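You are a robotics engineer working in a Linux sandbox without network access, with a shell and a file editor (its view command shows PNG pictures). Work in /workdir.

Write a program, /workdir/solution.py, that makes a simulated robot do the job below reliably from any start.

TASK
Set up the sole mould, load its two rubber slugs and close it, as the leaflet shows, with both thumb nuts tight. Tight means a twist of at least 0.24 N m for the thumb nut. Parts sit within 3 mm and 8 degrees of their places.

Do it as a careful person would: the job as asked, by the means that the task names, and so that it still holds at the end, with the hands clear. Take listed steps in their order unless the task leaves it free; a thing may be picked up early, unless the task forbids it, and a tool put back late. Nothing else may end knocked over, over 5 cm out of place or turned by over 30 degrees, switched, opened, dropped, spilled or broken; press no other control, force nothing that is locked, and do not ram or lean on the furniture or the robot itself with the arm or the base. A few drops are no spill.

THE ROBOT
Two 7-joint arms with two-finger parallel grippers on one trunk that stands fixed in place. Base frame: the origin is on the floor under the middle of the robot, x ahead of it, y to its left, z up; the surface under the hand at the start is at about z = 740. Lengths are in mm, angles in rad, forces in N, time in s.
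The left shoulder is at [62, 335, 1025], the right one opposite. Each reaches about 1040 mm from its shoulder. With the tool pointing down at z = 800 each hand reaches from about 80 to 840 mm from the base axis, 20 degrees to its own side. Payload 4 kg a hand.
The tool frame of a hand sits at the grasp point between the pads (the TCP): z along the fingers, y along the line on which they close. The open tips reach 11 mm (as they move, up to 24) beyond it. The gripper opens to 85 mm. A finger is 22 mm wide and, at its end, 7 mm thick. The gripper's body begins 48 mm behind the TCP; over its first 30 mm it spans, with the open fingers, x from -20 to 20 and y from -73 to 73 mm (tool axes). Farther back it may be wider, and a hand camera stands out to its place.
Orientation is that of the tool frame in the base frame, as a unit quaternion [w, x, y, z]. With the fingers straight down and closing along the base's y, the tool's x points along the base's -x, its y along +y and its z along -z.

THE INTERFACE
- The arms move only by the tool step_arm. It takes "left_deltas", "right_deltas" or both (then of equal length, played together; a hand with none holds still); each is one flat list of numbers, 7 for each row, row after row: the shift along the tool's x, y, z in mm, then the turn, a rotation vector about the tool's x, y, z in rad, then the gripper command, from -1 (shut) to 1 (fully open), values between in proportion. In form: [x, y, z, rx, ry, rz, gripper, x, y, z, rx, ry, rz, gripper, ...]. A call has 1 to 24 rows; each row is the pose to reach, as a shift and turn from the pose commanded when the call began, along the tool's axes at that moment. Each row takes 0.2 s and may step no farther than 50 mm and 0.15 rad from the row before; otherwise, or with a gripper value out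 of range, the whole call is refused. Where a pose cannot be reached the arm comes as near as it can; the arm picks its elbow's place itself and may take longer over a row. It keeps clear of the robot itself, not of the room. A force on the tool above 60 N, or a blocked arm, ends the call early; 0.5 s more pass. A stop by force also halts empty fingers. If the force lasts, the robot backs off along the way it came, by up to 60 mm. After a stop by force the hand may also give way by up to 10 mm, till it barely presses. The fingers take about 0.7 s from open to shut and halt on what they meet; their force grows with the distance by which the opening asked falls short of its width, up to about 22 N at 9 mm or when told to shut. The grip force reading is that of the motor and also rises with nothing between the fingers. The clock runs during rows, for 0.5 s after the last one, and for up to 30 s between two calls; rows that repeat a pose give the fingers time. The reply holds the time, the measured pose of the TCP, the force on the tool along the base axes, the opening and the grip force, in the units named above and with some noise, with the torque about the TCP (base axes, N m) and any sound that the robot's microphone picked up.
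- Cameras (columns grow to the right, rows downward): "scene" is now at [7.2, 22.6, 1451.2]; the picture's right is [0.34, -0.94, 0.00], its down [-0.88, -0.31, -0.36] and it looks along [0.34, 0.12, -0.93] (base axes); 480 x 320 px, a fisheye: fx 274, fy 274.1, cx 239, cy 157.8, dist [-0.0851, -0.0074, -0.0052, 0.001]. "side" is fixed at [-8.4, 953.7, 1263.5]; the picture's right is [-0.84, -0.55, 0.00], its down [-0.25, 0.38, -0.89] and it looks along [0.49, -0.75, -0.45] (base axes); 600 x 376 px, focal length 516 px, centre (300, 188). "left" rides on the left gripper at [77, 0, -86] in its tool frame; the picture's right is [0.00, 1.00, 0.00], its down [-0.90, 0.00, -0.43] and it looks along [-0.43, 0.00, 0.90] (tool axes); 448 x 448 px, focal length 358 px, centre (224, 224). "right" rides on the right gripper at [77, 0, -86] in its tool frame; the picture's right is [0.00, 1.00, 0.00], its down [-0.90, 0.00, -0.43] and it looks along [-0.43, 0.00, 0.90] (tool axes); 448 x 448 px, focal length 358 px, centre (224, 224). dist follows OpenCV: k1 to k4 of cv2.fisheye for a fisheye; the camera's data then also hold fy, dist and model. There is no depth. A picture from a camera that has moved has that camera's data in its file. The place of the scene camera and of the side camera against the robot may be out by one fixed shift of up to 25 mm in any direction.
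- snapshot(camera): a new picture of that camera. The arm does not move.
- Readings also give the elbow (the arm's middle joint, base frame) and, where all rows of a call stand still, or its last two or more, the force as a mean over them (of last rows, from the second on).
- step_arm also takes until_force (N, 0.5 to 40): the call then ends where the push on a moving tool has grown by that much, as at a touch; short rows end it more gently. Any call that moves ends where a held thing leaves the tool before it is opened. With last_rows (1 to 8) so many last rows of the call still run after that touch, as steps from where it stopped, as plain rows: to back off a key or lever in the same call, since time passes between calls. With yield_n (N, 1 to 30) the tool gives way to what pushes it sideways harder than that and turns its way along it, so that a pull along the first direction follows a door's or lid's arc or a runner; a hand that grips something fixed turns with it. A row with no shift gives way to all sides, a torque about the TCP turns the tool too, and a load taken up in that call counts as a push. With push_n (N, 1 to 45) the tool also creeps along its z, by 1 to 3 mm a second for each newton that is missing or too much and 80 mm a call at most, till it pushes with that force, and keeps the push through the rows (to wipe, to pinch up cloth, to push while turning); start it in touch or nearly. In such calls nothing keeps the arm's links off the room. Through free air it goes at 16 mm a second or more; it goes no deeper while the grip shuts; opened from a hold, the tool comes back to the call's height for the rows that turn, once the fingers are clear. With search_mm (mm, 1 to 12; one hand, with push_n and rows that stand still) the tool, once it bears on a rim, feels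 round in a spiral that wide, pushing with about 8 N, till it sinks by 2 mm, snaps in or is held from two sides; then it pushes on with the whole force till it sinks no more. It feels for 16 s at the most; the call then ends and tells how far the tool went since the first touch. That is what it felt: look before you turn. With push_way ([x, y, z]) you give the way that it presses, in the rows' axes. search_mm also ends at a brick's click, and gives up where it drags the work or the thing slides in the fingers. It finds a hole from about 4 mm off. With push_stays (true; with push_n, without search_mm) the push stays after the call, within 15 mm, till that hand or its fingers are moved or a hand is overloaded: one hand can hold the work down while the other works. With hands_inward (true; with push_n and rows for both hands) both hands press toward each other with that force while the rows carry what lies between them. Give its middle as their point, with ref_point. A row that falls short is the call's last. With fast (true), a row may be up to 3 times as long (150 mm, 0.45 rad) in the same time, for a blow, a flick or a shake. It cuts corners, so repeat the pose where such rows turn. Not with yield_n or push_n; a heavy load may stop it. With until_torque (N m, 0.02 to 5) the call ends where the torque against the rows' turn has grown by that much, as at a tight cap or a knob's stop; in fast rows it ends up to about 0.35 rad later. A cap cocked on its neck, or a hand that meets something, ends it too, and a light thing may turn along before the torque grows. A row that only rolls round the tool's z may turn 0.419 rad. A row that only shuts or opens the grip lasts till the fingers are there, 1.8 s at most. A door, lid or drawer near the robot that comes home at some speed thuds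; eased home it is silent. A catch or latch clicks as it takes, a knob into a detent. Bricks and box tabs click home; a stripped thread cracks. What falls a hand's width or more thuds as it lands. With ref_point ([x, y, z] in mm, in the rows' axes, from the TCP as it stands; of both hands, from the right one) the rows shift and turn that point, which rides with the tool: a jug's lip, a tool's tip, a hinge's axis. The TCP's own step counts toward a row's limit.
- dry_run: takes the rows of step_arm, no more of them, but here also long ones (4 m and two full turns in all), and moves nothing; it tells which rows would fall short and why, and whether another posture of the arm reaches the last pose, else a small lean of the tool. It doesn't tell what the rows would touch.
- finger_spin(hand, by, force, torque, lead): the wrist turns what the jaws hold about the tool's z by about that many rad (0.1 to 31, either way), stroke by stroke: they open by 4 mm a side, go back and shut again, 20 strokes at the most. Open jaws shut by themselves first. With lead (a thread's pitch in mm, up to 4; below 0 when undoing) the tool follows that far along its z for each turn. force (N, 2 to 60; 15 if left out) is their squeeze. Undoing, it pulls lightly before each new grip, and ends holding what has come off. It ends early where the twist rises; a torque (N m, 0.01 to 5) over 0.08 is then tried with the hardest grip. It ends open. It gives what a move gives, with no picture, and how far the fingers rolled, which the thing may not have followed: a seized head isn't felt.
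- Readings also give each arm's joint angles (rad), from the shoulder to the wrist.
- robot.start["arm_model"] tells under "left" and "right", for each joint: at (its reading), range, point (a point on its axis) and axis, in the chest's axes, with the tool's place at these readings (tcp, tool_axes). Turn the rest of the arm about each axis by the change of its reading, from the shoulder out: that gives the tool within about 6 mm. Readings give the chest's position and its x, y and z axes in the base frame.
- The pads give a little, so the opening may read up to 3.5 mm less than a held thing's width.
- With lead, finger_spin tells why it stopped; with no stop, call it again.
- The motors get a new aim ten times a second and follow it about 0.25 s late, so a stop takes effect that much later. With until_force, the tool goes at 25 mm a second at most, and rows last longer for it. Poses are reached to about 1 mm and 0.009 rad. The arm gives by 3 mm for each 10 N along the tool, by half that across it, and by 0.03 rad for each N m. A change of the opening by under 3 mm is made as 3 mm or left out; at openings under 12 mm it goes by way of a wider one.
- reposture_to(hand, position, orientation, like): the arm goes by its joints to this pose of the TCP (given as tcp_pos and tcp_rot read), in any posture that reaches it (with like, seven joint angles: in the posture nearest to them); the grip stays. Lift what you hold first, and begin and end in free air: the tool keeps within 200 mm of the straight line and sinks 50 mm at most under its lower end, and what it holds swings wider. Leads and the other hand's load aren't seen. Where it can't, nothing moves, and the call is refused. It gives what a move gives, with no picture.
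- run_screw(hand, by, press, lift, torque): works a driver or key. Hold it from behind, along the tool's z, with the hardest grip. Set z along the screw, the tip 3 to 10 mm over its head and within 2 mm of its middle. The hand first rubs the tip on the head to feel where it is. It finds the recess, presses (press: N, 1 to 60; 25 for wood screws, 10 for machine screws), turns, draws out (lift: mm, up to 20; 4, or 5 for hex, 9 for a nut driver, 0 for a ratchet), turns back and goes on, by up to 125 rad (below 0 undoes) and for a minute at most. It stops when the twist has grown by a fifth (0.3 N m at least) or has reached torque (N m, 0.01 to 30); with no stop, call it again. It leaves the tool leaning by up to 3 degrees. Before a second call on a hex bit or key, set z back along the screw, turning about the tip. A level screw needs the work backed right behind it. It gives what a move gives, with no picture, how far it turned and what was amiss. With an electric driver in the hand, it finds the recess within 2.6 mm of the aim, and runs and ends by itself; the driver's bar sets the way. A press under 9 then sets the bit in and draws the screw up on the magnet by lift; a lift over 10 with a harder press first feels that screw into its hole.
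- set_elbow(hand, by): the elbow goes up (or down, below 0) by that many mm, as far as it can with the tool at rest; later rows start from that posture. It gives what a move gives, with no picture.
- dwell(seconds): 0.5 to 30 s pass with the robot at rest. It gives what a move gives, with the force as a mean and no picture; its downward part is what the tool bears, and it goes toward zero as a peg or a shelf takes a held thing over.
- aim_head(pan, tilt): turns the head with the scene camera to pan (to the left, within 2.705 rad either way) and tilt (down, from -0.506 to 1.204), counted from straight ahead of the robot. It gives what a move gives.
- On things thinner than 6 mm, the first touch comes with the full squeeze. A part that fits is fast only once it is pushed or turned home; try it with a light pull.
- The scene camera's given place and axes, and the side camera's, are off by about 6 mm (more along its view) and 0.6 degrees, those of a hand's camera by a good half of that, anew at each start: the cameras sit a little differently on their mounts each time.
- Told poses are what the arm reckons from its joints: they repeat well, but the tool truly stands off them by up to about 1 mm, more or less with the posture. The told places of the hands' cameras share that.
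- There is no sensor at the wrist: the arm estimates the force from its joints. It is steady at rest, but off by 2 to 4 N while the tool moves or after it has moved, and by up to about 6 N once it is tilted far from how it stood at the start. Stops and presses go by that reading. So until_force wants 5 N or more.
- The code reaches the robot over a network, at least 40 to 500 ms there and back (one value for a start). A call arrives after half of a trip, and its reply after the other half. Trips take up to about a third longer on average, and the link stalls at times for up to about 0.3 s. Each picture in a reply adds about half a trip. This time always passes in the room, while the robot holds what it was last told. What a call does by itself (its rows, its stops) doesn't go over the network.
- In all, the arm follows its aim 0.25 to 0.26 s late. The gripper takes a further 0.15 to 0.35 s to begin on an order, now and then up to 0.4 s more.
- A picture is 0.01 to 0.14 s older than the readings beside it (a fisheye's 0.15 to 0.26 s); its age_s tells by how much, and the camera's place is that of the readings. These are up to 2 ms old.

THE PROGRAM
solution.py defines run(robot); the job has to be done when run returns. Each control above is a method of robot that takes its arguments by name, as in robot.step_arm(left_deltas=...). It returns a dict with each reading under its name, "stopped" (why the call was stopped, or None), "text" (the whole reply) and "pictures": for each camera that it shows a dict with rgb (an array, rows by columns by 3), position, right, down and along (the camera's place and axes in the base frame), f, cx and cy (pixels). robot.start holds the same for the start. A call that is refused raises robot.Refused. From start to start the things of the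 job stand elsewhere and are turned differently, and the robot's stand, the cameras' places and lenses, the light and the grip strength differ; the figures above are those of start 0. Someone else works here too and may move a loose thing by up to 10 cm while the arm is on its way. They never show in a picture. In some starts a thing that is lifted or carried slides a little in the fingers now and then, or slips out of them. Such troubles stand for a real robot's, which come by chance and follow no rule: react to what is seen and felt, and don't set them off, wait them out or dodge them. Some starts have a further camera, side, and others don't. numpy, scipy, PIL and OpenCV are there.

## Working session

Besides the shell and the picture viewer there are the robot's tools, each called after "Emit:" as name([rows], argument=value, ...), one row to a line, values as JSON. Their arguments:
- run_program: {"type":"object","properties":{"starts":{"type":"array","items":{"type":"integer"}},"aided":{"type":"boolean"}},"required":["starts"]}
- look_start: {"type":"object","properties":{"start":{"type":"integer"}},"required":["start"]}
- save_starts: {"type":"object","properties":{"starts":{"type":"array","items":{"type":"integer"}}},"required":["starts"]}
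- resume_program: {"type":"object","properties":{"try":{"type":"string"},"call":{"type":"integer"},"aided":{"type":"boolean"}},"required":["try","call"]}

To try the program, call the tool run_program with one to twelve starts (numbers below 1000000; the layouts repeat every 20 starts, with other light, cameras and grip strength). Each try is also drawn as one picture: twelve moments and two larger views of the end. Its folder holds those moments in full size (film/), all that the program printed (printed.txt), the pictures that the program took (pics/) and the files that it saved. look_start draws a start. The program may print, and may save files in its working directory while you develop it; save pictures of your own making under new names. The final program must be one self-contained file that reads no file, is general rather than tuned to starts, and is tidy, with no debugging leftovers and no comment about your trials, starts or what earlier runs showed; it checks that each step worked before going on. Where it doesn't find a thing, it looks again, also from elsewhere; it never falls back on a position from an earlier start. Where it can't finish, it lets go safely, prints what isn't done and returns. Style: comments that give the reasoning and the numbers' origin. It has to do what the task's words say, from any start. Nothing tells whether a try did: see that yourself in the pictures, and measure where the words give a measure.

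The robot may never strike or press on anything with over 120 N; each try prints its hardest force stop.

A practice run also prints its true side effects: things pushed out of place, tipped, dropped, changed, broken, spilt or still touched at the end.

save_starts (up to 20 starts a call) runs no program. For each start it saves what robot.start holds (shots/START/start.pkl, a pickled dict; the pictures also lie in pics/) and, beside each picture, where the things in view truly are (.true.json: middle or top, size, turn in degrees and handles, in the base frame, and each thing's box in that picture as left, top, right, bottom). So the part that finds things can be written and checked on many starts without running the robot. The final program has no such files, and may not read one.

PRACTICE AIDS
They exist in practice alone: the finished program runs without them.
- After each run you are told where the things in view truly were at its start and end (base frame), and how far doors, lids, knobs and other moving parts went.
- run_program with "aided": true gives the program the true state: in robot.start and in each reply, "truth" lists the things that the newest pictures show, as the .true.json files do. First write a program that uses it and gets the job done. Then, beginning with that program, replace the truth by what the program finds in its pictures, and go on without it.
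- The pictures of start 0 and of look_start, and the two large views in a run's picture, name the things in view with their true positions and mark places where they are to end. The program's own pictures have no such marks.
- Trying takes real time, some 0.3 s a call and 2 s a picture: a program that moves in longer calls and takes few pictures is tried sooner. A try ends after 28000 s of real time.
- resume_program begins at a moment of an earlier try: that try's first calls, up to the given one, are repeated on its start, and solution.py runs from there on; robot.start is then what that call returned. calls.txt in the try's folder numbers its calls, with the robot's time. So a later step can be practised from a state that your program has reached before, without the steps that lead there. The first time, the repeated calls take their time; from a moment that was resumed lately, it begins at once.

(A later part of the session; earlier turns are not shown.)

```bash
cd /workdir; sed -n 1,420p src/g_job.py
```

```text
# ----------------------------------------------------------------------------
# The job
# ----------------------------------------------------------------------------
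STAND_OFF = 40  # from here the camera has the whole of a small part in sight beyond the fingertips
HOVER = 12      # a load waits this far above its pins or holes while it is lined up
TOUCH = 7       # N; the force reading wanders by up to 4 N while the arm moves
TORQUE = 0.36   # N m; half as much again as the 0.24 asked, as the reading wanders by 0.1
PATIENCE = 16   # rounds without a further part fitted, before the job is given up
PITCH = 1.5     # of the studs' thread


class Job:
    def __init__(self, robot):
        self.robot, self.scene = robot, Scene()
        self.hands = [Hand(robot, side) for side in ("left", "right")]
        self.lost_at = {}  # for a shape, where one of its kind was last missed
        self.vain_hunts, self.hindrance = 0, None
        self.sightings = {}  # for a hand, where it last saw the base
        self.surveyed = self.audit_due = False
        self.turns = []  # for each time that a nut was turned, whether it was tight already

    # ---- looking ----
    def go(self, hand, goal):
        """Only one hand is over the table at a time."""
        relief = Relief(self.scene.things())
        for other in self.hands:
            if other is not hand:
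                other.retire(relief)
        hand.travel(goal, relief)

    def look(self, hands, point, height, sides):
        """A picture of a point by the hand that is best placed for it."""
        relief = Relief(self.scene.things())
        options = [(*hand.viewpoint(point, height, relief, sides), hand) for hand in hands]
        cost, goal, hand = min(options, key=lambda option: option[0] + 1.5 * (gap(option[2].pose, option[2].park)[0] < 10))
        if not np.isfinite(cost):
            raise Trouble("no camera gets to that place")
        self.go(hand, goal)
        if hand.opening < 80:
            hand.grip(85)
        return hand.view()

    def look_twice(self, point, height):
        """Two pictures from sides a right angle or more apart, which between them show heights."""
        first = self.look(self.hands, point, height, range(0, 360, 15))
        side = heading(first.tool[:3, 0])
        return [first, self.look([first.hand], point, height, (side - 110, side + 110))]

    def survey(self):
        """Picture the whole table, calibrate the hand cameras on it and find the parts."""
        scene, views = self.scene, []
        aside, scene.fixtures, scene.loose = RANDOM.uniform(-15, 15), [], []  # a second survey sees from other places
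        for hand in self.hands:
            hand.read(self.robot.set_elbow(hand=hand.side, by=200))
            hand.retire(Relief([]))
        # From 330 mm up a picture spans 400 mm; the last row leans outwards to see beyond the arm's reach.
        rows = [(300, 1070, 12), (480, 1070, 12), (600, 1090, -10)]
        for hand, columns in zip(self.hands, ((200, 410, 620), (-40, -290))):
            for i, y in enumerate(columns):
                for x, z, tilt in rows[::-1] if i % 2 else rows:
                    x = min(x, 560) if y > 500 else x
                    yaw = min(0, heading((x + 77, y) - hand.shoulder[:2]) - 40)
                    self.go(hand, pose((x, y + aside, z)) @ turn(z=yaw) @ turn(y=tilt) @ DOWN @ shift(-77, 0, 86))
                    views.append(hand.view())
            own = [view for view in views if view.hand is hand]
            hand.gains = colour_gains([view.image for view in own])
            sight_pads(hand, own)
        scene.find_fixtures(self.hands, views)
        base, *racks = [thing.place for thing in scene.fixtures[:3]]
        for hand, point in zip(self.hands[::-1], (np.mean(racks, axis=0), base - 18 * UP)):
            views += [self.look([hand], point, 250, [heading(point - hand.shoulder) + side]) for side in (135, 45, -45, -135)]
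        scene.sharpen(self.hands, views)
        scene.loose = scene.racked_pins()
        scene.discover(views, [shape for shape in PARTS if shape is not GUIDE_PIN])
        self.surveyed = True
        note('survey', scene=scene, hands=self.hands)  #DEV

    def hunt(self, seats):
        """If a part for the seats is lacking, look for it, outwards from where it was missed."""
        scene = self.scene
        if not seats or len(scene.kind(seats[0].shape)) >= len(seats):
            return None
        shape = seats[0].shape
        centre = self.lost_at.get(shape, scene.mould()[:3, 3])[:2] + 40 * self.vain_hunts * RANDOM.uniform(-1, 1, 2)
        spots = centre + 170 * np.array(list(itertools.product(range(-5, 6), range(-8, 9))))
        spots = spots[scene.on_table(spots, -40)]
        known = scene.kind(shape)
        for spot in sorted(spots, key=lambda spot: norm(spot - centre)):
            if Relief([scene.fixture(LEAFLET)]).under(spot) > TABLE + 60:
                continue
            with contextlib.suppress(Trouble):
                views = self.look_twice(np.r_[spot, TABLE + 15], 215 + shape.radius)
                scene.discover(views, [shape], around(spot, 140 + shape.radius))
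            fresh = [thing for thing in scene.kind(shape) if thing not in known]
            scene.loose = [thing for thing in scene.loose if thing not in fresh]
            for thing in fresh[:2]:
                with contextlib.suppress(Trouble):
                    views = self.look_twice(thing.place, 150 + shape.radius)
                    scene.loose.append(thing)
                    return self.measure(thing, views)
        self.vain_hunts, self.audit_due, scene.missed = self.vain_hunts + 1, True, []
        raise (Trouble if self.vain_hunts < 3 else Impossible)(f"a {shape.name} is nowhere to be seen")

    def measure(self, thing, views):
        """Find a loose thing's exact pose in close pictures. Someone may have moved it meanwhile."""
        scene, shape = self.scene, thing.shape
        others = scene.things(thing)
        scene.draw(views, others)
        found = settle(shape, views, thing.pose, others)
        if shape in PLATES and wrong_face(found, views):
            found = settle(shape, views, found.pose @ UPSIDE_DOWN, others)
        T, sure = found.pose, found.score
        if not (shape is GUIDE_PIN and on_side(T)):
            # The last picture is taken from nearest the grasp, so it shares the arm's error there.
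            T, *ratings = refine(shape, views[-1:], T, stiffness((2, 2, 0.15, 0.3, 0.3, 1)))
            sure = min(sure, score(*ratings))
        note('measure', Thing(shape, T, sure), views=views, joint=found.score, moved=T[:3, 3] - thing.place)  #DEV
        if sure < 0.45:
            self.miss(thing)
            raise Trouble(f"the {shape.name} is not where it was")
        thing.pose, thing.score = T, found.score

    def miss(self, thing):
        self.scene.loose.remove(thing)
        self.scene.missed.append(thing)
        self.lost_at[thing.shape] = thing.place

    def sight_mould(self, views):
        """The mould's axes as these pictures of one hand have them.

        The errors of arm and camera, about 1 mm, are the same for all in a
        picture and so drop out between a part and its seat. Where a load hides
        the base, the same hand's last sighting stands.
        """
        hand, base = views[-1].hand, self.scene.fixture(BASE).pose
        last = self.sightings.get(hand, base)
        T = refine(BASE, views, last, stiffness((1.2, 1.2, 0.3, 0.1, 0.1, 0.25)), raised(last, base[2, 3] - last[2, 3]))[0]
        seen, distance = views[-1].match(unhidden(BASE, T, views[-1]), T[None])[:2]
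        found = (seen * agreement(distance, 1.8)).sum()
        note('mould', Thing(BASE, T, found / max(seen.sum(), 1)), views=views, n=seen.sum(), off=offsets(T[None], base[None])[0][[0, 1, 2, 5]])  #DEV
        if found > 10 and found > 0.5 * seen.sum():
            last = self.sightings[hand] = pose(T[:3, 3], levelled(T)[:3, :3])
        elif seen.sum() > 60 and found < 0.3 * seen.sum():
            self.audit_due = True
            raise Trouble("the mould is not where it was")
        return last @ pose(-BASE.origin)

    def sight_load(self, hand, view, level=None):
        """Update where the load sits in the fingers; level is the height of its middle, if that is known."""
        shape, axes = hand.load.shape, view.tool[:3, :3]
        expected = view.tool @ hand.load.pose
        if level is not None:
            expected = raised(expected, level - expected[2, 3])
        fits = []
        # Held firm, it is where it was taken. If it has slid, then only along the pads.
        for give, n in (((0.7, 0.3, 0.5, 0.4, 0.8, 1.5), 12), ((3, 0.3, 3, 0.5, 7, 1.5), 100)):
            known, seeds = stiffness(give, axes), scatter(expected, n, give, axes)
            if level is not None:
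                known[2, 2], seeds[:, 2, 3] = 1 / 0.15 ** 2, level
            fits.append(refine(shape, [view], best_of(shape, [view], seeds, known, seeds[[0] * n]), known, expected))
        T, outline, _ = fits[1] if fits[1][1] > fits[0][1] + 0.1 else fits[0]
        note('load', Thing(shape, T, outline), views=[view], rated=[f[1] for f in fits], off=(offsets(T[None], (view.tool @ hand.load.pose)[None])[0].reshape(2, 3) @ axes).ravel())  #DEV
        hand.load.pose = inv(view.tool) @ T
        view.draw(shape.solids, T, 1.0)

    # ---- handling ----
    def fetch(self, things, seats):
        """Take hold of one of the things; returns the plan for it."""
        scene, shape = self.scene, things[0].shape
        plan = make_plan(self.hands, scene, things, seats)
        thing = plan.thing if plan else things[0]
        height = 150 + shape.radius
        if plan:
            side = heading(plan.take[:3, 0])
            views = [self.look([plan.hand], thing.place, height, (side - 80, side + 80))]
        else:
            views = self.look_twice(thing.place, height)
            self.measure(thing, views)
            plan = make_plan(self.hands, scene, [thing], seats)
        for _ in range(4):
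            if not plan:
                near = [other for other in scene.loose if other is not thing and other.distance(thing) < 30]
                self.hindrance = min(near, key=lambda other: other.distance(thing) + 20 * RANDOM.random(), default=None)
                raise Trouble(f"no grip is free on the {shape.name}")
            note('plan', plan=plan)  #DEV
            hand, ready = plan.hand, backed_off(plan.take, STAND_OFF)
            distance, angle = gap(hand.pose, ready)
            if distance < 10 and angle < 12 and len(views) > 1:
                break
            hand.opening = plan.opening
            self.go(hand, ready)
            views.append(hand.view())
            self.measure(thing, views[-3:])
            plan = make_plan(self.hands, scene, [thing], seats)
        else:
            raise Trouble(f"the {shape.name} is hard to make out")
        hand.opening = plan.opening
        hand.move(ready)
        hand.feel(plan.take, TOUCH)
        short = gap(hand.pose, plan.take)[0]
        if short < 2.5:
            hand.grip(0)
        note('grasp', Thing(shape, plan.lying), short=short, width=hand.width, want=plan.grip.width, force=hand.force)  #DEV
        if short >= 2.5 or abs(hand.width - plan.grip.width) > 3.5:
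            thing.balked.append(plan.take)
            if hand.width < plan.grip.width / 2:
                self.miss(thing)
            hand.grip(plan.opening)
            hand.move(ready)
            raise Trouble(f"the fingers did not get round the {shape.name}")
        # Closing has centred the part between the pads.
        held = inv(hand.pose) @ plan.lying
        hand.load, hand.span = Thing(shape, shift(y=inv(plan.grip.tool)[1, 3] - held[1, 3]) @ held), hand.width
        scene.loose.remove(thing)
        if not self.over_mould(thing.place):
            hand.move(raised(hand.aim, 20), 5)
        elif not self.lift(hand, self.scene.mould()[2, 3] + 62 + shape.depth(thing.pose) - thing.place[2]):
            self.let_go(hand)
            raise Trouble(f"the {shape.name} is caught in the mould")
        return plan

    def line_up(self, plan, resting=None):
        """The tool's pose that puts the load in its place; resting is how high above that it stands on something."""
        hand, scene, shape = plan.hand, self.scene, plan.thing.shape
        view = hand.view()
        scene.draw([view], scene.things())
        self.sight_load(hand, view, None if resting is None else plan.goal[2, 3] + resting)
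        goal = plan.goal
        if plan.seat:
            goal = self.sight_mould([view]) @ inv(scene.mould()) @ goal
        if plan.seat and plan.seat.hole:
            # A plate has play on its dowels, so a pin is aimed at the hole itself.
            mouth = shift(*goal[:2, 3], goal[2, 3] - shape.size[2] / 2 + plan.seat.entry)
            goal = shift(*sight_rim(view, mouth, plan.seat.hole)[:2]) @ goal
        held = view.tool @ hand.load.pose
        if not shape.repeats:  # a round thing needs no turn about its axis
            goal = pose(goal[:3, 3], spin(swing(held[:3, 2], goal[:3, 2])) @ held[:3, :3])
        return goal @ inv(hand.load.pose)

    def deliver(self, plan):
        """Carry the load to its place, lower it until it stands there, and let go."""
        hand, shape, entry = plan.hand, plan.thing.shape, plan.seat.entry if plan.seat else 0
        self.go(hand, raised(plan.leave, entry + HOVER))
        goal, force = self.line_up(plan), TOUCH
        hand.move(raised(goal, entry + HOVER - 3))
        foot = shape.corners[shape.corners[:, 2] < 1.5 - shape.size[2] / 2]
        for attempt in range(8):
            if hand.pose[2, 3] < goal[2, 3] + entry + 3 or not hand.sink(raised(goal, entry + 3), TOUCH):
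                note('near', err=hand.pose[:3, 3] - goal[:3, 3] - (entry + 3) * UP)  #DEV
                hand.aim = hand.pose  # so the next rows make up for what joint friction has left
                hand.sink(raised(goal, -4), force, (4, entry + 4))
                if plan.seat and plan.seat.hole and 4 < hand.pose[2, 3] - goal[2, 3] < entry - 1.2:
                    note('binds', err=hand.pose[:3, 3] - goal[:3, 3], force=hand.force)  #DEV
                    hand.sink(raised(goal, -3), 2 * TOUCH, (3,))  # a pin is apt to bind just inside its hole
            short = hand.pose[2, 3] - goal[2, 3]
            note('down', err=hand.pose[:3, 3] - goal[:3, 3], force=hand.force, width=hand.width)  #DEV
            # A slug has no hole, so it is in place unless the touch shows that it has slid in the fingers.
            if not plan.seat or (short < 2 and (entry or short > -1.2 or attempt)):
                break
            # What a small part stands on tells its height, which one picture alone does not.
            stands = not shape.repeats and (-1.2 < short - entry < 2.5 or not entry)
            goal = self.line_up(plan, entry if stands else None)
            held = hand.pose @ hand.load.pose
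            underside = abs(apply(held, foot * (1, 1, np.sign(held[2, 2])))[:, 2] - plan.goal[2, 3] + shape.size[2] / 2)
            note('under', low=underside.min(), high=underside.max())  #DEV
            # A part that is on its pins or in its hole already only has to be eased.
            engaged = underside.max() < entry - 2.5
            if (engaged and underside.max() < 3.5) or not self.lift(hand, 6 if engaged else entry + 6 - underside.min()):
                break
            if shape.repeats:
                goal = self.line_up(plan)  # a long part tips in the fingers where it touches
            # Should the picture mislead, the later tries feel round its answer, by about the play in a hole.
            if attempt and entry:
                goal = shift(*circle(0.7 + 0.15 * attempt, n=8)[3 * attempt % 8]) @ goal
            if engaged:
                hand.feel(raised(goal, hand.pose[2, 3] - goal[2, 3]), 2 * TOUCH)
            else:
                hand.move(raised(goal, entry + 6))
            force = 2 * TOUCH if engaged else TOUCH
        else:
            raise Trouble(f"the {shape.name} does not go into its place")
        return self.let_go(hand)

    def lift(self, hand, height):
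        """Draw the load straight up; False if it is caught, for the base would come with it."""
        return not hand.feel(raised(hand.aim, height), 2 * TOUCH)

    def let_go(self, hand):
        thing = Thing(hand.load.shape, hand.pose @ hand.load.pose)
        self.scene.loose.append(thing)
        hand.load = None
        hand.grip(hand.width + 7.5)
        hand.move(backed_off(hand.aim, STAND_OFF), 8)
        return thing

    def sits(self, thing, seat, views):
        """Whether the pictures show the thing in the seat.

        A part on pins or in a hole is either home or far from it. A slug has
        to be seen well within the 3 mm allowed.
        """
        scene, shape = self.scene, thing.shape
        scene.draw(views, scene.things(thing))
        goal, known = scene.mould() @ seat.pose, stiffness((3, 3, 1, 2, 2, 3))
        T, *ratings = refine(shape, views, best_of(shape, views, scatter(goal, 12, (1, 1, 0.3, 0, 0, 0.5)), known), known, goal)
        for view in views:
            view.draw(shape.solids, T)
        off = inv(self.sight_mould(views) @ seat.pose) @ T
        note('seated', Thing(shape, T, score(*ratings)), views=views, off=off[:3, 3], turn=rotvec(off[:3, :3]), ratings=ratings)  #DEV
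        return (score(*ratings) > 0.45 and norm(off[:2, 3]) < (3.5 if seat.entry else 2.2)
                and abs(off[2, 3]) < 3 and lean(off) < 5)

    def book(self, thing, seat, fitted):
        scene = self.scene
        scene.fitted.pop(seat, None)
        scene.loose = [other for other in scene.loose if other is not thing]
        if fitted:
            scene.fitted[seat] = Thing(thing.shape, scene.mould() @ seat.pose)
        else:
            scene.loose.append(thing)
        return fitted

    def confirm(self, thing, seat, views):
        """Book a thing as fitted or as loose; it gets a second, closer look before it counts as loose."""
        return self.book(thing, seat, self.sits(thing, seat, views)
                         or self.sits(thing, seat, self.look_twice(thing.place, 150 + thing.shape.radius)))

    def audit(self):
        """Check the base, all fitted parts that can still be seen, and the seats that are next."""
        scene, base = self.scene, self.scene.fixture(BASE)
        views = self.look_twice(scene.mould()[:3, 3] + 15 * UP, 270)
        scene.draw(views, [*scene.fitted.values(), scene.fixture(LEAFLET)])
        # The lid may hide the stripe, so the outline alone has to show that the base has stayed.
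        T, outline, _ = refine(BASE, views, base.pose, FLAT, scale=2.5)
        T = T if outline > 0.6 else find_base(views).pose
        note('base', Thing(BASE, T, outline), views=views, moved=gap(T, base.pose))  #DEV
        if np.dot(gap(T, base.pose), (1, 2)) > 3:
            scene.move_mould(T)
            self.sightings = {}
        for seat in self.empty_seats():
            goal = Thing(seat.shape, scene.mould() @ seat.pose)
            thing = next((other for other in scene.loose if other.shape is seat.shape
                          and norm(other.place[:2] - goal.place[:2]) < 8), goal)
            if self.sits(thing, seat, views) and self.sits(thing, seat, self.look_twice(goal.place, 150 + seat.shape.radius)):
                self.book(thing, seat, True)
        self.hunt(self.empty_seats())  # first, for what has fallen may be hiding what is fitted
        for seat, thing in list(scene.fitted.items()):
            scene.draw(views, scene.things(thing))
            if max(shown(view, thing) for view in views) > 0.7 and not self.confirm(thing, seat, views):
                print(f"a {thing.shape.name} has left its place")
        self.audit_due = False

    def advance(self, seats):
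        """Bring one part into one of the seats, or at least a stage nearer."""
        scene, shape = self.scene, seats[0].shape
        self.hunt(seats)
        # Whatever keeps the fingers from a part, or lies astray on the mould, has to go first.
        things = [thing for thing in scene.loose if thing is self.hindrance]
        things += [thing for thing in scene.loose if self.over_mould(thing.place)]
        things, self.hindrance = things[:1] or scene.kind(shape)[:len(seats)], None
        plan = self.fetch(things, seats if things[0].shape is shape else [])
        thing = self.deliver(plan)
        if plan.seat and not self.confirm(thing, plan.seat, [plan.hand.view()]):
            raise Trouble(f"the {shape.name} does not sit right")
        self.audit_due |= bool(plan.seat) and shape is RED  # the last sight of the inside

    def over_mould(self, point, margin=0):
        return (abs(apply(inv(self.scene.mould()), point)[:2]) < BASE.size[:2] / 2 + margin).all()

    def set_down(self, hand):
        """Put a load that cannot be fitted on a free spot, as it is held."""
        load, scene = hand.load, self.scene
        thing = Thing(load.shape, hand.pose @ load.pose)
        # Reckoned 6 mm up, as the fingertips may stand out under a load that has slid.
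        grip, relief = Grip(shift(z=6 * np.sign(thing.pose[2, 2])) @ inv(load.pose), hand.width), Relief(scene.things())
        options = []
        for rest in rests(load.shape)[:2]:
            for site in free_sites(self.hands, scene, thing, rest):
                costs = site.stances([hand], grip, relief)[1][0] + 9 * on_side(rest)
                options += [(cost, goal) for cost, goal in zip(costs, site.poses) if np.isfinite(cost)]
        if not options:
            raise Trouble(f"there is no room to put the {load.shape.name} down")
        goal = min(options, key=lambda option: option[0])[1]
        self.deliver(Plan(0, hand, grip, thing, thing.pose, 0, None, goal))

    def recover(self):
        """Leave both hands empty, and note where a part fell."""
        for hand in self.hands:
            self.audit_due |= self.surveyed and self.over_mould(hand.pose[:3, 3], 40)
            if hand.load and hand.width > hand.span - 5:
                self.set_down(hand)
            if hand.load:
                self.lost_at[hand.load.shape], hand.load = hand.pose[:3, 3], None

    def screw(self, seat):
        """Give the nut on a stud some two and a half turns; True if it was tight on its collar already.

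        In longer spells of turning the hand drifts off the nut's height, so each begins with a new look.
        """
        scene = self.scene
        nut, seated = scene.fitted[seat], scene.mould()[2, 3] + ON_COLLAR + NUT.size[2] / 2
        site = Site(nut, twins(NUT, nut.pose), scene.things(nut), (12,))
        plan = cheapest(self.hands, scene, [site], [site], [make_grip(NUT, 0, 0, 0, 0, 0, HOLDS[NUT][0][4], 0)])
        if not plan:
            raise Trouble("no grip is free on the thumb nut")
        hand = plan.hand
        hand.opening = plan.opening
        self.go(hand, raised(plan.take, STAND_OFF))
        if hand.feel(pose(self.sight_nut(hand, nut) - plan.lying[:3, 3]) @ plan.take, TOUCH):
            raise Trouble("the fingers did not get round the thumb nut")
        height = hand.pose[2, 3]  #DEV
        reply = self.robot.finger_spin(hand=hand.side, by=15.0, force=15, torque=TORQUE, lead=PITCH)
        hand.read(reply)
        rolled, stopped = reply["fingers rolled"], reply["stopped"] or ""
        note('spin', rolled=rolled, strokes=reply["strokes"], stopped=stopped[-22:], sunk=height - hand.pose[2, 3], xy=hand.pose[:2, 3] - nut.place[:2], force=hand.force)  #DEV
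        nut.pose = raised(nut.pose, max(-PITCH * rolled / (2 * np.pi), min(seated - nut.place[2], 0)))
        hand.grip(max(hand.width, plan.opening))
        hand.move(raised(hand.aim, STAND_OFF))
```

```bash
cd /workdir; sed -n 421,500p src/g_job.py; cat src/d_scene.py
```

```text
        return "torque asked" in stopped and rolled < 0.5 and nut.place[2] < seated + 3

    def sight_nut(self, hand, nut):
        """Update how far down its stud a nut is, and return its place as this hand sees it."""
        view = hand.view()
        self.scene.draw([view], self.scene.things(nut))
        known = stiffness((1.5, 1.5, 3, 0.3, 0.3, 1))
        T, *ratings = refine(NUT, [view], best_of(NUT, [view], scatter(nut.pose, 20, (1, 1, 2, 0, 0, 0)), known), known)
        note('nut', Thing(NUT, T, score(*ratings)), views=[view], off=T[:3, 3] - nut.place, z=T[2, 3] - 8 - self.scene.mould()[2, 3], lid=[(t['centre'], t['tilt']) for t in REC.truth or [] if 'lid' in t['name']])  #DEV
        if score(*ratings) < 0.45:
            raise Trouble("the thumb nut is not on its stud")
        nut.pose = raised(nut.pose, T[2, 3] - nut.place[2])
        return T[:3, 3]

    def tighten(self):
        """Turn the nuts by turns, so that the lid stays level, until each is found tight after the other."""
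        self.turns.append(self.screw(STEPS[-1][len(self.turns) % 2]))

    def empty_seats(self):
        """Those of the first step that is not complete."""
        steps = ([seat for seat in step if seat not in self.scene.fitted] for step in STEPS)
        return next(filter(None, steps), [])

    def left_to_do(self):
        if self.empty_seats():
            return f"the {self.empty_seats()[0].shape.name} and the parts after it are not fitted"
        return None if self.turns[-2:] == [True, True] else "the thumb nuts are not tight"

    def work(self):
        """Go on step by step; after any trouble, clear the hands and look again."""
        best, idle, upset = 0, 0, False
        while self.left_to_do() and idle < PATIENCE:
            try:
                if upset:
                    self.recover()
                upset = False
                if not self.surveyed:
                    self.survey()
                elif self.audit_due:
                    self.audit()
                elif self.empty_seats():
                    self.advance(self.empty_seats())
                else:
                    self.tighten()
            except (Trouble, self.robot.Refused) as trouble:
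                print(f"{trouble}; trying again")
                note('TROUBLE', text=str(trouble))  #DEV
                upset = True
            # The nuts have 9 mm to go each, which with the checks makes eight spells of turning.
            progress = len(self.scene.fitted) + min(len(self.turns), 8)
            best, idle = max(best, progress), 0 if progress > best else idle + 1

    def finish(self):
        """Put down whatever is still held, and take both hands away."""
        for _ in range(3):
            try:
                self.recover()
                for hand in self.hands:
                    hand.retire(Relief(self.scene.things()))
                return
            except (Trouble, self.robot.Refused) as trouble:
                print(f"{trouble}; trying again")


def run(robot):
    job = Job(robot)
    try:
        job.work()
    except Impossible as reason:
        print(f"Giving up: {reason}.")
    job.finish()
    undone = job.left_to_do()
    print(f"Not done: {undone}." if undone else "The mould is loaded and closed, and both thumb nuts are tight.")


# ----------------------------------------------------------------------------
# What stands where
# ----------------------------------------------------------------------------
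PARTS = (LID, SILVER, RED, TOE, HEEL, INSERT, NUT, SLUG, COLLAR, GUIDE_PIN, CORE_PIN)
PLATES = {INSERT: (0, 0), HEEL: (-42, 0), TOE: (38, 0)}  # with their centres of weight, as drawn
TABLE_AREA = ((120, -620), (1000, 900))  # all that the hands can reach or sweep
FLAT = stiffness((20, 20, 0.05, 0.02, 0.02, 20))
FREE = stiffness((15, 15, 3, 10, 10, 20))
ON_SIDE, UPSIDE_DOWN = turn(y=90), turn(x=180)


class Thing:
    def __init__(self, shape, T, score=1.0):
        self.shape, self.pose, self.score = shape, T, score
        self.balked = []  # tool poses in which the fingers have failed to get round it

    @property
    def place(self):
        return self.pose[:3, 3]

    def contains(self, points):
        local = apply(inv(self.pose), points)
        return any((local @ solid.planes[:, :3].T + solid.planes[:, 3] < 0).all(1).any()
                   for solid in self.shape.solids)

    def distance(self, other):
        return norm(apply(self.pose, self.shape.edges[:, None, :3]) - apply(other.pose, other.shape.edges[:, :3])).min()

    def overlaps(self, other):
        return any(a.contains(apply(b.pose, [solid.corners.mean(0) for solid in b.shape.solids]))
                   for a, b in ((self, other), (other, self)))


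class Relief:
    """The height of the table and the given things over a grid."""

    def __init__(self, things, area=TABLE_AREA, step=3.0):
        self.low, self.step = np.array(area[0], float), step
        self.grid = np.dstack(np.meshgrid(*[np.arange(a, b, step) for a, b in zip(*area)], indexing="ij"))
        self.height = np.full(self.grid.shape[:2], TABLE, np.float32)
        self.widened = {}
        for thing in things:
            for solid in thing.shape.solids:
                corners = apply(thing.pose, solid.corners)
                window = tuple(slice(a.min(), a.max() + 1) for a in self.cells(corners))
                above = np.insert(self.grid[window], 2, 2000, axis=2)
                enter, leave = solid.span(apply(inv(thing.pose), above), -thing.pose[2, :3])
                self.height[window] = np.maximum(self.height[window], np.where(enter < leave, 2000 - enter, 0))

    def cells(self, points):
        index = np.clip(np.rint((points[..., :2] - self.low) / self.step), 0, np.array(self.height.shape) - 1)
        return index[..., 0].astype(int), index[..., 1].astype(int)

    def disc(self, radius):
        return cv2.getStructuringElement(cv2.MORPH_ELLIPSE, (2 * int(round(radius / self.step)) + 1,) * 2)

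    def under(self, points, margin=0):
        """The greatest height within margin of each point."""
        if margin not in self.widened:
            self.widened[margin] = cv2.dilate(self.height, self.disc(margin))
        return self.widened[margin][self.cells(points)]

    def headroom(self, poses, points, margin):
        """For each pose, the least height over the relief of some points that ride on it."""
        points = points @ poses[:, :3, :3].transpose(0, 2, 1) + poses[:, None, :3, 3]
        return (points[..., 2] - self.under(points, margin)).min(1)

    def floor(self):
        """The heights without what is too narrow to lie on, such as pins and racks."""
        return cv2.morphologyEx(self.height, cv2.MORPH_OPEN, self.disc(16))


def around(point, radius):
    return np.maximum(point[:2] - radius, TABLE_AREA[0]), np.minimum(point[:2] + radius, TABLE_AREA[1])


def rests(shape):
    """The ways in which a thing may be found: right way up, on its side or straight edge, upside down."""
    every = np.eye(4), inv(ON_SIDE) if shape is TOE else ON_SIDE, UPSIDE_DOWN
    return every[:3 if shape in (NUT, *PLATES) else 1 if shape.repeats else 2]


def on_side(T):
    return abs(T[2, 2]) < 0.64


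def shown(view, thing):
    """The share of a thing that a view has in sight."""
    points = apply(thing.pose, thing.shape.edges[::3, :3])
    return view.sees(points[points[:, 2] >= np.median(points[:, 2]) - 0.5]).mean()


def best_views(views, thing, count=4):
    worth = [shown(view, thing) / norm(view.pose[:3, 3] - thing.place) for view in views]
    return [views[i] for i in np.argsort(worth)[::-1][:count] if worth[i] > 0.3 * max(worth)]


def colour_map(colour, views, points):
    """How well a grid of points shows a colour; near views count most."""
    total, count = np.zeros((2, *points.shape[:-1]), np.float32)
    for view in views:
        local = apply(inv(view.pose), points)
        _, whole, seen = view.pixels(local)
        weight = seen * (250 / np.maximum(norm(local), 100)) ** 2
        total += weight * view.colour(colour)[whole[..., 1], whole[..., 0]]
        count += weight
    return total / np.maximum(count, 0.3)


def peaks(values, disc, count):
    """The cells of a map's highest local maxima."""
    cells = np.argwhere((values == cv2.dilate(values, disc)) & (values > 0.12))
    return sorted(map(tuple, cells), key=lambda cell: -values[cell])[:count]


def lay_pins(relief, spots):
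    """Poses of a guide pin on its side, for rows of x, y and heading.

    It often leans on an edge, so each gets the slope that lets it sink lowest.
    """
    along, slopes = np.linspace(-26, 26, 14), np.array(sorted(range(-38, 39, 2), key=abs))
    headings = spin(spots[:, 2:] * UP)
    ground = relief.under(spots[:, None, :2] + along[:, None] * headings[:, None, :2, 0])
    heights = (ground[:, None] - np.outer(np.tan(np.radians(slopes)), along)).max(-1) + 5 / np.cos(np.radians(slopes))
    poses = np.tile(np.eye(4), (len(spots), 1, 1))
    poses[:, :3, :3] = headings @ spin(np.outer(90 - slopes, (0, 1, 0)))[heights.argmin(1)]
    poses[:, :3, 3] = np.c_[spots[:, :2], heights.min(1)]
    return poses


def streaks(views, poses):
    """How clearly a streak fills the whole barrel of each guide pin, and stops beside it and at its ends.

    Its flanks mirror the ground, which leaves it no outline to match. Seen
    end on it hardly shines, so such views count less.
    """
    # 36 probes on it, 20 beside it and 12 beyond it: along the pin, across it, and towards the camera.
    probes = np.array([*itertools.product(np.linspace(-25.5, 25.5, 12), (-2.5, 0, 2.5), [4.5]),
                       *itertools.product(np.linspace(-24, 24, 5), (-7, -5, 5, 7), [0]),
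                       *itertools.product((-35, -32, -29, 29, 32, 35), (-1.5, 1.5), [4.5])])
    places, ways, total, count = poses[:, :3, 3], poses[:, :3, 2], 0, 0
    for view in views:
        across = np.cross(ways, unit(view.pose[:3, 3] - places))
        axes = np.stack([ways, unit(across), np.cross(unit(across), ways)], axis=1)
        _, whole, seen = view.pixels(apply(inv(view.pose), places[:, None] + probes @ axes))
        weight = np.where(np.arange(len(probes)) < 36, seen, seen[:, :36].mean(1, keepdims=True)) * dot(across, across)[:, None]
        total, count = total + weight * view.colour("streak")[whole[..., 1], whole[..., 0]], count + weight
    on, beside, beyond = np.split(total / np.maximum(count, 0.5), (36, 56), axis=1)
    on = np.sort(on.reshape(-1, 12, 3).mean(2)) @ np.linspace(1 / 6, 0, 12)  # its dullest stretches count most
    return (on - 0.7 * beside.mean(1) - 0.6 * beyond.mean(1)) / (0.4 + 0.6 * on)


def fallen_pins(views, relief, free):
    """Likely poses of a guide pin on its side, from every heading at each free cell that shines."""
    shines = np.max([colour_map("streak", views, np.dstack([relief.grid, relief.under(relief.grid, margin) + 7]))
                     for margin in (0, 12)], axis=0)
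    cells = free & (shines > 0.15)
    best, poses = np.zeros(free.shape, np.float32), np.tile(np.eye(4), (*free.shape, 1, 1))
    for yaw in range(0, 180, 8):
        tried, values = np.zeros_like(poses), np.zeros_like(best)
        tried[cells] = lay_pins(relief, at_height(relief.grid[cells], yaw))
        values[cells] = streaks(views, tried[cells])
        poses[values > best], best = tried[values > best], np.maximum(best, values)
    return [poses[cell] for cell in peaks(best, relief.disc(15), 6)]


def settle_pin(views, guess, ground):
    """A random search, ever closer round the best spots so far."""
    spots = np.r_[guess[:2, 3], heading(guess[:3, 2])][None]
    for spread in (4, 2, 1, 0.5):
        spots = np.vstack([spots, spots[RANDOM.integers(len(spots), size=600)] + RANDOM.normal(size=(600, 3)) * (1, 1, 2) * spread])
        values = streaks(views, lay_pins(ground, spots))
        spots = spots[np.argsort(-values)[:12]]
    T = lay_pins(ground, spots[:1])[0]
    # With what little outline there is, a pin adds up to over 0.86; lettering or a strip of mat stays under 0.8.
    outline = refine(GUIDE_PIN, views, T, stiffness((1, 1, 0.5, 1, 1, 1)), scale=2.2)[1]
    return Thing(GUIDE_PIN, T, 0.58 * (values.max() + outline))


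def guesses(shape, rest, views, relief, free):
    """Likely poses on the free cells of a relief: where a map of the thing's colour fits its plan."""
    if shape is GUIDE_PIN and on_side(rest):
        return fallen_pins(views, relief, free)
    skin = apply(rest, shape.skin[shape.skin[:, 3:] @ rest[2, :3] > 0.7, :3])
    level = relief.floor() + shape.depth(rest)
    period = 180 if on_side(rest) else shape.repeats
    reach = max(norm(skin[:, :2]).max(), 1)
    yaws = np.arange(0, max(period, 1), np.clip(400 / reach, 4, 30))
    maps = np.zeros((len(yaws), *level.shape), np.float32)
    colour = "streak" if shape is GUIDE_PIN else shape.colour
    colour = free * colour_map(colour, views, np.dstack([relief.grid, level + skin[:, 2].mean()]))
    half = int(reach / relief.step) + 4
    for one, yaw in zip(maps, yaws):
        inside = np.zeros((2 * half + 1,) * 2, np.float32)
        inside[tuple((np.rint(apply(turn(z=yaw), skin)[:, :2] / relief.step).astype(int) + half).T)] = 1
        inside = cv2.morphologyEx(inside, cv2.MORPH_CLOSE, relief.disc(shape.step * 0.6))
        beside = cv2.dilate(inside, relief.disc(10)) - cv2.dilate(inside, relief.disc(4))
        one[:] = cv2.filter2D(colour, -1, inside / inside.sum() - 0.7 * beside / beside.sum())
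    return [shift(*relief.grid[cell], level[cell]) @ turn(z=yaws[maps[:, cell[0], cell[1]].argmax()]) @ rest
            for cell in peaks(maps.max(0), relief.disc(np.clip(reach / 2, 6, 20)), 4 if shape.repeats else 10)]


def score(outline, tint):
    return outline * min(1.0, 0.25 + 1.5 * tint)


def levelled(T):
    """The nearest pose with the thing's own z, or else its x, straight up or down."""
    axis = T[:3, 2]
    T = pose(T[:3, 3], spin(swing(axis, unit(axis * ((1, 1, 0) if on_side(T) else UP)))) @ T[:3, :3])
    return T @ turn(z=wrap(2 * heading(T[2])) / 2) if on_side(T) else T


def wrong_face(thing, views):
    """Whether a plate lies the other way up than its pose says, which its outline hardly tells.

    Tread and size mark give the middle of the upper face a contrast of 0.3
    or more; the plain underside has under 0.15.
    """
    patch = np.array(list(itertools.product(np.arange(-7.5, 8, 0.75), repeat=2))) + PLATES[thing.shape]
    for view in views[::-1]:
        facing = unit(apply(inv(thing.pose), view.pose[:3, 3]))[2]
        points = apply(thing.pose, at_height(patch, 10 * (facing > 0)) - thing.shape.origin)
        _, whole, seen = view.pixels(apply(inv(view.pose), points))
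        if seen.mean() > 0.8 and abs(facing) > 0.4:
            image = cv2.GaussianBlur(view.image[..., 1].astype(np.float32), (0, 0), 0.7)
            dark, bright = np.percentile(image[whole[seen, 1], whole[seen, 0]], (7, 93))
            note('face', thing, views=[view], contrast=1 - dark / bright, facing=facing)  #DEV
            return (dark < 0.78 * bright) != (facing > 0)
    return False


def in_hole(shape, T, others):
    return shape in (CORE_PIN, GUIDE_PIN) and not on_side(T) and any(
        (norm(apply(other.pose, other.shape.holes)[:, :2] - T[:2, 3]) < 4).any() for other in others)


def settle(shape, views, guess, others):
    """Search round a rough pose for a thing that rests on the table or on the others.

    Height and lean show poorly in a picture, but a thing must have support:
    it lies flat on one of the levels under it or leans across a step.
    """
    ground = Relief(others, around(guess[:3, 3], shape.radius + 45), 1.5)
    if shape is GUIDE_PIN and on_side(guess):
        return settle_pin(views, guess, ground)
    points = np.vstack([shape.edges[:, :3], shape.skin[:, :3]])
    flat, n, slack = levelled(guess), 24 if shape.repeats == 0 else 80, 2 + shape.radius / 15
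    near = norm(ground.grid - guess[:2, 3]) < shape.radius + 4
    found = []

    def seeds_round(T, count, tilt):
        seeds = scatter(T, count, (slack, slack, 0, tilt, tilt, 6))
        if shape.repeats == 360 or (on_side(flat) and shape is NUT):
            seeds[1::2] = seeds[1::2] @ (turn(z=180) if shape.repeats else UPSIDE_DOWN)  # end for end
        return seeds

    levels, cells = np.unique(np.r_[ground.floor()[near], ground.height[near]].round(1), return_counts=True)
    for level in levels[cells > 0.08 * cells.sum()]:
        seeds = seeds_round(raised(flat, level + shape.depth(flat) - flat[2, 3]), n, 0)
        T, *ratings = refine(shape, views, best_of(shape, views, seeds, FLAT), FLAT)
        # It needs its middle over the level and nothing higher under it.
        sunk = 0 if in_hole(shape, T, others) else np.percentile(ground.under(apply(T, points)), 85) - level
        fault = max(sunk, level - ground.under(T[:3, 3], int(shape.radius / 4) + 1))
        found.append(Thing(shape, T, score(*ratings) + 0.04 - 0.02 * max(fault, 0)))
    if np.ptp(ground.height[near]) > 2:
        seeds = np.r_[seeds_round(guess, n, 3), seeds_round(flat, 4 * n, 6 if shape.radius > 60 else 22)]
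        seeds[1:, 2, 3] -= ground.headroom(seeds[1:], points, 0)
        T, *ratings = refine(shape, views, best_of(shape, views, seeds, FREE), FREE)
        placed = apply(T, points)
        air = placed[:, 2] - ground.under(placed, 2)
        feet = cv2.convexHull(placed[air < max(air.min(), 0) + 3.5, :2].astype(np.float32))
        toppling = -cv2.pointPolygonTest(feet, tuple(T[:2, 3]), True)
        sunk = 0 if in_hole(shape, T, others) else -ground.headroom(T[None], 0.85 * points, 0)[0]
        found.append(Thing(shape, T, score(*ratings) - 0.02 * max(air.min() - 1, 2 * sunk - 2, toppling / 2 - 1, 0)))
    return max(found, key=lambda thing: thing.score)


def sighting(view, edges, T, known, error):
    """A pose in the camera's axes and the root of its weight; error adds what the picture cannot tell."""
    weight, _, moved = [a[0] for a in pull(view, edges, T[None], 0.7)[:3]]
    spread = np.linalg.inv(moved.T * weight @ moved + known) + np.diag(np.repeat(error, 3)) ** 2
    return view, inv(view.pose) @ T, np.linalg.inv(np.linalg.cholesky(spread))


def sight_pads(hand, views):
    """Where the hand's own open fingers stand from its camera. In the mean of many pictures only they are sharp."""
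    view = View({**views[-1].picture, "rgb": np.mean([view.image for view in views], axis=0)}, hand)
    view.tool, view.depth[:] = views[-1].tool, 5000
    edges, known = pad_edges(np.mean([view.width for view in views])), stiffness((5, 5, 5, 0.3, 0.3, 0.3))
    poses = fit([view], [edges], scatter(view.tool, 400, (4, 4, 4, 0, 0, 0)), known, (8, 6, 4, 3, 2, 1.5, 1, 1))
    ratings = agreement(view.match(edges, poses)[1], 1.5).mean(1)
    if ratings.max() < 0.5:
        raise Trouble(f"the {hand.side} camera does not make out its fingers")
    hand.pads = sighting(view, edges, poses[ratings.argmax()], known, (0.1, 0.3))
    hand.camera = inv(hand.pads[1])


def calibrate(hands, views, fixtures):
    """Solve for the cameras' seats on their mounts together with the places of some fixtures.

    A mount is out by some 3 mm and 0.35 degrees. The pads fix it near the
    fingers. Farther off, each picture tells where a fixture stands from the
    camera, and pictures from different sides agree only if the mount is right.
    """
    loose, sightings = stiffness((8, 8, 8, 0.7, 0.7, 2)), []
    for (i, thing), view in itertools.product(enumerate(fixtures), views):
        if shown(view, thing) > 0.7:
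            seeds = scatter(thing.pose, 40, (4, 4, 2, 0, 0, 0.5))
            T, outline, _ = refine(thing.shape, [view], best_of(thing.shape, [view], seeds, loose), loose)
            if outline > 0.45:
                sightings.append((i, *sighting(view, unhidden(thing.shape, T, view), T, loose, (0.7, 0.1))))

    def unpack(x):
        steps = np.zeros((len(fixtures), 6))
        steps[:, [0, 1, 5]] = x[12:].reshape(-1, 3)
        return ({hand: hand.told_camera @ pose(row[:3], spin(row[3:])) for hand, row in zip(hands, x[:12].reshape(2, 6))},
                stepped(np.array([thing.pose for thing in fixtures]), steps))

    def misses(x):
        cameras, poses = unpack(x)
        pairs = [(poses[i], *rest) for i, *rest in sightings] + [(hand.pads[0].tool, *hand.pads) for hand in hands]
        return np.concatenate([x[:12] / np.tile([4, 4, 4, 0.3, 0.3, 0.3], 2), x[12:] / 20] + [
            root @ offsets((view.tool @ cameras[view.hand] @ seen)[None], T[None])[0] for T, view, seen, root in pairs])

    errors = [inv(hand.told_camera) @ hand.camera for hand in hands]
    x = np.concatenate([np.r_[E[:3, 3], rotvec(E[:3, :3])] for E in errors] + [np.zeros(3 * len(fixtures))])
    cameras, poses = unpack(least_squares(misses, x, loss="cauchy", f_scale=2).x)
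    for hand in hands:
        hand.camera = cameras[hand]
    for thing, T in zip(fixtures, poses):
        thing.pose = T
    return sightings  #DEV


def sight_rim(view, T, diameter):
    """By how much a level hole lies off the place T where it is expected."""
    rim = Shape("rim", None, 1.2).mark(circle(diameter / 2, n=32), 0).edges
    found = fit([view], [rim], T[None], stiffness((0.8, 0.8, 0.02, 0.01, 0.01, 0.01)), (3, 2, 1.5, 1.2, 1.2))
    seen, distance = view.match(rim, found)[:2]
    note('rim', off=found[0, :3, 3] - T[:3, 3], seen=seen.mean(), fits=(seen * agreement(distance, 1.8)).mean())  #DEV
    return (found[0, :3, 3] - T[:3, 3]) * ((seen * agreement(distance, 1.8)).mean() > 0.2)


def search(shape, views, guess, spread, n):
    """Find a large, flat fixture near a guess."""
    near = best_views(views, Thing(shape, guess), 7)
    if not near:
        return Thing(shape, guess, 0.0)
    skin = thinned(shape.skin[shape.skin[:, 5] > 0.7], 100)
    # A long edge fits at many places along it, so each direction is then searched by itself.
    for x, y, yaw in ((spread, spread, 4), (2.4 * spread, 1, 0.3), (1, spread / 2, 1)):
        seeds = scatter(guess, 10 * n, (x, y, 0, 0, 0, yaw), guess[:3, :3])
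        tinted, area = np.sum([view.tint(shape, skin, seeds) for view in near], axis=0)
        seeds = np.r_[guess[None], seeds[np.argsort(-tinted / (area + 20))[:n]], seeds[1:n]]
        guess = best_of(shape, near, seeds, FLAT, scale=3)
    T, *ratings = refine(shape, near, guess, FLAT, scale=3)
    return Thing(shape, T, score(*ratings))


def find_base(views):
    """The base is known by its red stripe, and may lie on either side of it."""
    relief = Relief([])
    found = [search(BASE, views, guess @ flip, 8, 15) for flip in (np.eye(4), shift(y=-120) @ turn(z=180))
             for guess in guesses(BASE, np.eye(4), views, relief, relief.height > 0)]
    if not any(thing.score > 0.5 for thing in found):
        raise Trouble("the mould's base is not in sight")
    return max(found, key=lambda thing: thing.score)


class Scene:
    def __init__(self):
        self.fixtures = []  # base, mats, racks, leaflet
        self.fitted = {}    # for each filled seat, its part
        self.loose = []
        self.missed = []    # things that a closer look did not find
        self.rim = None     # the table's edges, as lines with outward normals

    def things(self, without=None):
        return [thing for thing in (*self.fixtures, *self.fitted.values(), *self.loose) if thing is not without]

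    def kind(self, shape):
        """The loose things of a shape, the surest first."""
        return sorted((thing for thing in self.loose if thing.shape is shape), key=lambda thing: -thing.score)

    def fixture(self, shape):
        return next((thing for thing in self.fixtures if thing.shape is shape), None)

    def draw(self, views, things):
        for view in views:
            view.clear()
            for thing in things:
                if thing.shape is not MAT:
                    view.draw(thing.shape.solids, thing.pose)

    def on_table(self, points, margin=0):
        return (points[..., :2] @ self.rim[:, :2].T + self.rim[:, 2] < -margin).all(-1)

    def find_fixtures(self, hands, views):
        """Find the table's edges and the base, then the rest of the station round it."""
        def beside(shape, x, y, z, spread, n):
            guess = raised(self.mould(), TABLE - self.mould()[2, 3]) @ shift(x, y, z) @ pose(shape.origin)
            return search(shape, views, guess, spread, n)

        self.draw(views, [])
        relief = Relief([])
        green = colour_map("table", views, np.dstack([relief.grid, relief.height])) > 0.5
        green = cv2.morphologyEx(green.astype(np.uint8), cv2.MORPH_OPEN, relief.disc(12)) > 0
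        self.rim = ConvexHull(relief.grid[green]).equations
        self.fixtures = [find_base(views)]
        # The station keeps its plan; these places, in the mould's axes, are only where each search begins.
        self.fixtures += [beside(CORE_RACK, 290, 30, 9, 8, 40), beside(GUIDE_RACK, 290, 85, 9, 8, 40)]
        calibrate(hands, views, self.fixtures)
        mats = [beside(MAT, x, -40, 0, 15, 50) for x in (-290, 290)]
        rest = Thing(LID_REST, mats[0].pose @ shift(0, 85, 8))
        self.fixtures += [*mats, rest, beside(LEAFLET, 25, 160, 0, 25, 100)]

    def sharpen(self, hands, views):
        """With pictures from all sides, the cameras' mounts and the fixtures come out to about 1 mm."""
        self.draw(views, [self.fixture(LEAFLET)])
        calibrate(hands, views, self.fixtures[:3])
        for thing in self.fixtures:
            if thing.shape in (MAT, LEAFLET):
                thing.pose = refine(thing.shape, best_views(views, thing, 8), thing.pose, FLAT, scale=2.5)[0]
        self.fixture(LID_REST).pose = self.fixture(MAT).pose @ shift(0, 85, 8)

    def mould(self):
        """The axes in which the parts are drawn."""
        return self.fixture(BASE).pose @ pose(-BASE.origin)

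    def move_mould(self, T):
        """The base stands loose; what is fitted goes with it."""
        move = T @ inv(self.fixture(BASE).pose)
        for thing in (self.fixture(BASE), *self.fitted.values()):
            thing.pose = move @ thing.pose

    def racked_pins(self):
        """Where guide pins would stand in the racks; pictures have to confirm them."""
        return [Thing(GUIDE_PIN, rack.pose @ shift(x, y, GUIDE_PIN.origin[2] - rack.shape.origin[2]))
                for rack in self.fixtures if rack.shape is GUIDE_RACK for x, y in RACK_HOLES]

    def discover(self, views, shapes, area=TABLE_AREA):
        """Add the things of these shapes that the views show in an area."""
        self.draw(views, self.things())
        # Parts of like colour and size compete for the same patch; large ones go first.
        for (colour, _), alike in itertools.groupby(shapes, lambda shape: (shape.colour, shape.repeats == 0)):
            relief = Relief(self.things(), area)
            taken = self.things() + [Thing(HANDLE, thing.pose) for thing in self.things() if thing.shape is LID]
            taken = [thing for thing in taken if thing.shape.colour == colour or thing.shape is LEAFLET]
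            free = (Relief(taken, area).under(relief.grid, 4) == TABLE) & self.on_table(relief.grid)
            found = []
            for shape in alike:
                for rest in rests(shape):
                    for guess in guesses(shape, rest, views, relief, free):
                        near = best_views(views, Thing(shape, guess))
                        if near:
                            found.append(settle(shape, near, guess, self.things()))
            # A guide pin is too slim to have landed on its end, unless in a hole.
            found = [thing for thing in found if thing.shape is not GUIDE_PIN or on_side(thing.pose)
                     or in_hole(GUIDE_PIN, thing.pose, self.things())]
            for thing in found:
                # One picture alone leaves much room for a chance likeness.
                thing.score -= 0.25 * max(1.4 - sum(shown(view, thing) for view in views), 0)
                # Any strip of their colour looks like these on edge, and a place that has misled once may do so again.
                thing.score -= 0.15 * ((thing.shape in (COLLAR, *PLATES) and on_side(thing.pose)) + sum(
                    other.shape is thing.shape and norm(other.place - thing.place) < 12 for other in self.missed))
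            for thing in sorted(found, key=lambda thing: -thing.score):
                rivals = [other for other in self.loose if other.overlaps(thing)]
                if self.on_table(thing.place, 5) and all(other.shape.radius < thing.shape.radius / 2 for other in rivals):
                    note('cand', thing, views=best_views(views, thing)[:2], quiet=thing.score < 0.4)  #DEV
                    if thing.score > max([0.5] + [other.score for other in rivals]):
                        self.loose = [other for other in self.loose if other not in rivals] + [thing]
                        for view in views:
                            view.draw(thing.shape.solids, thing.pose)
```

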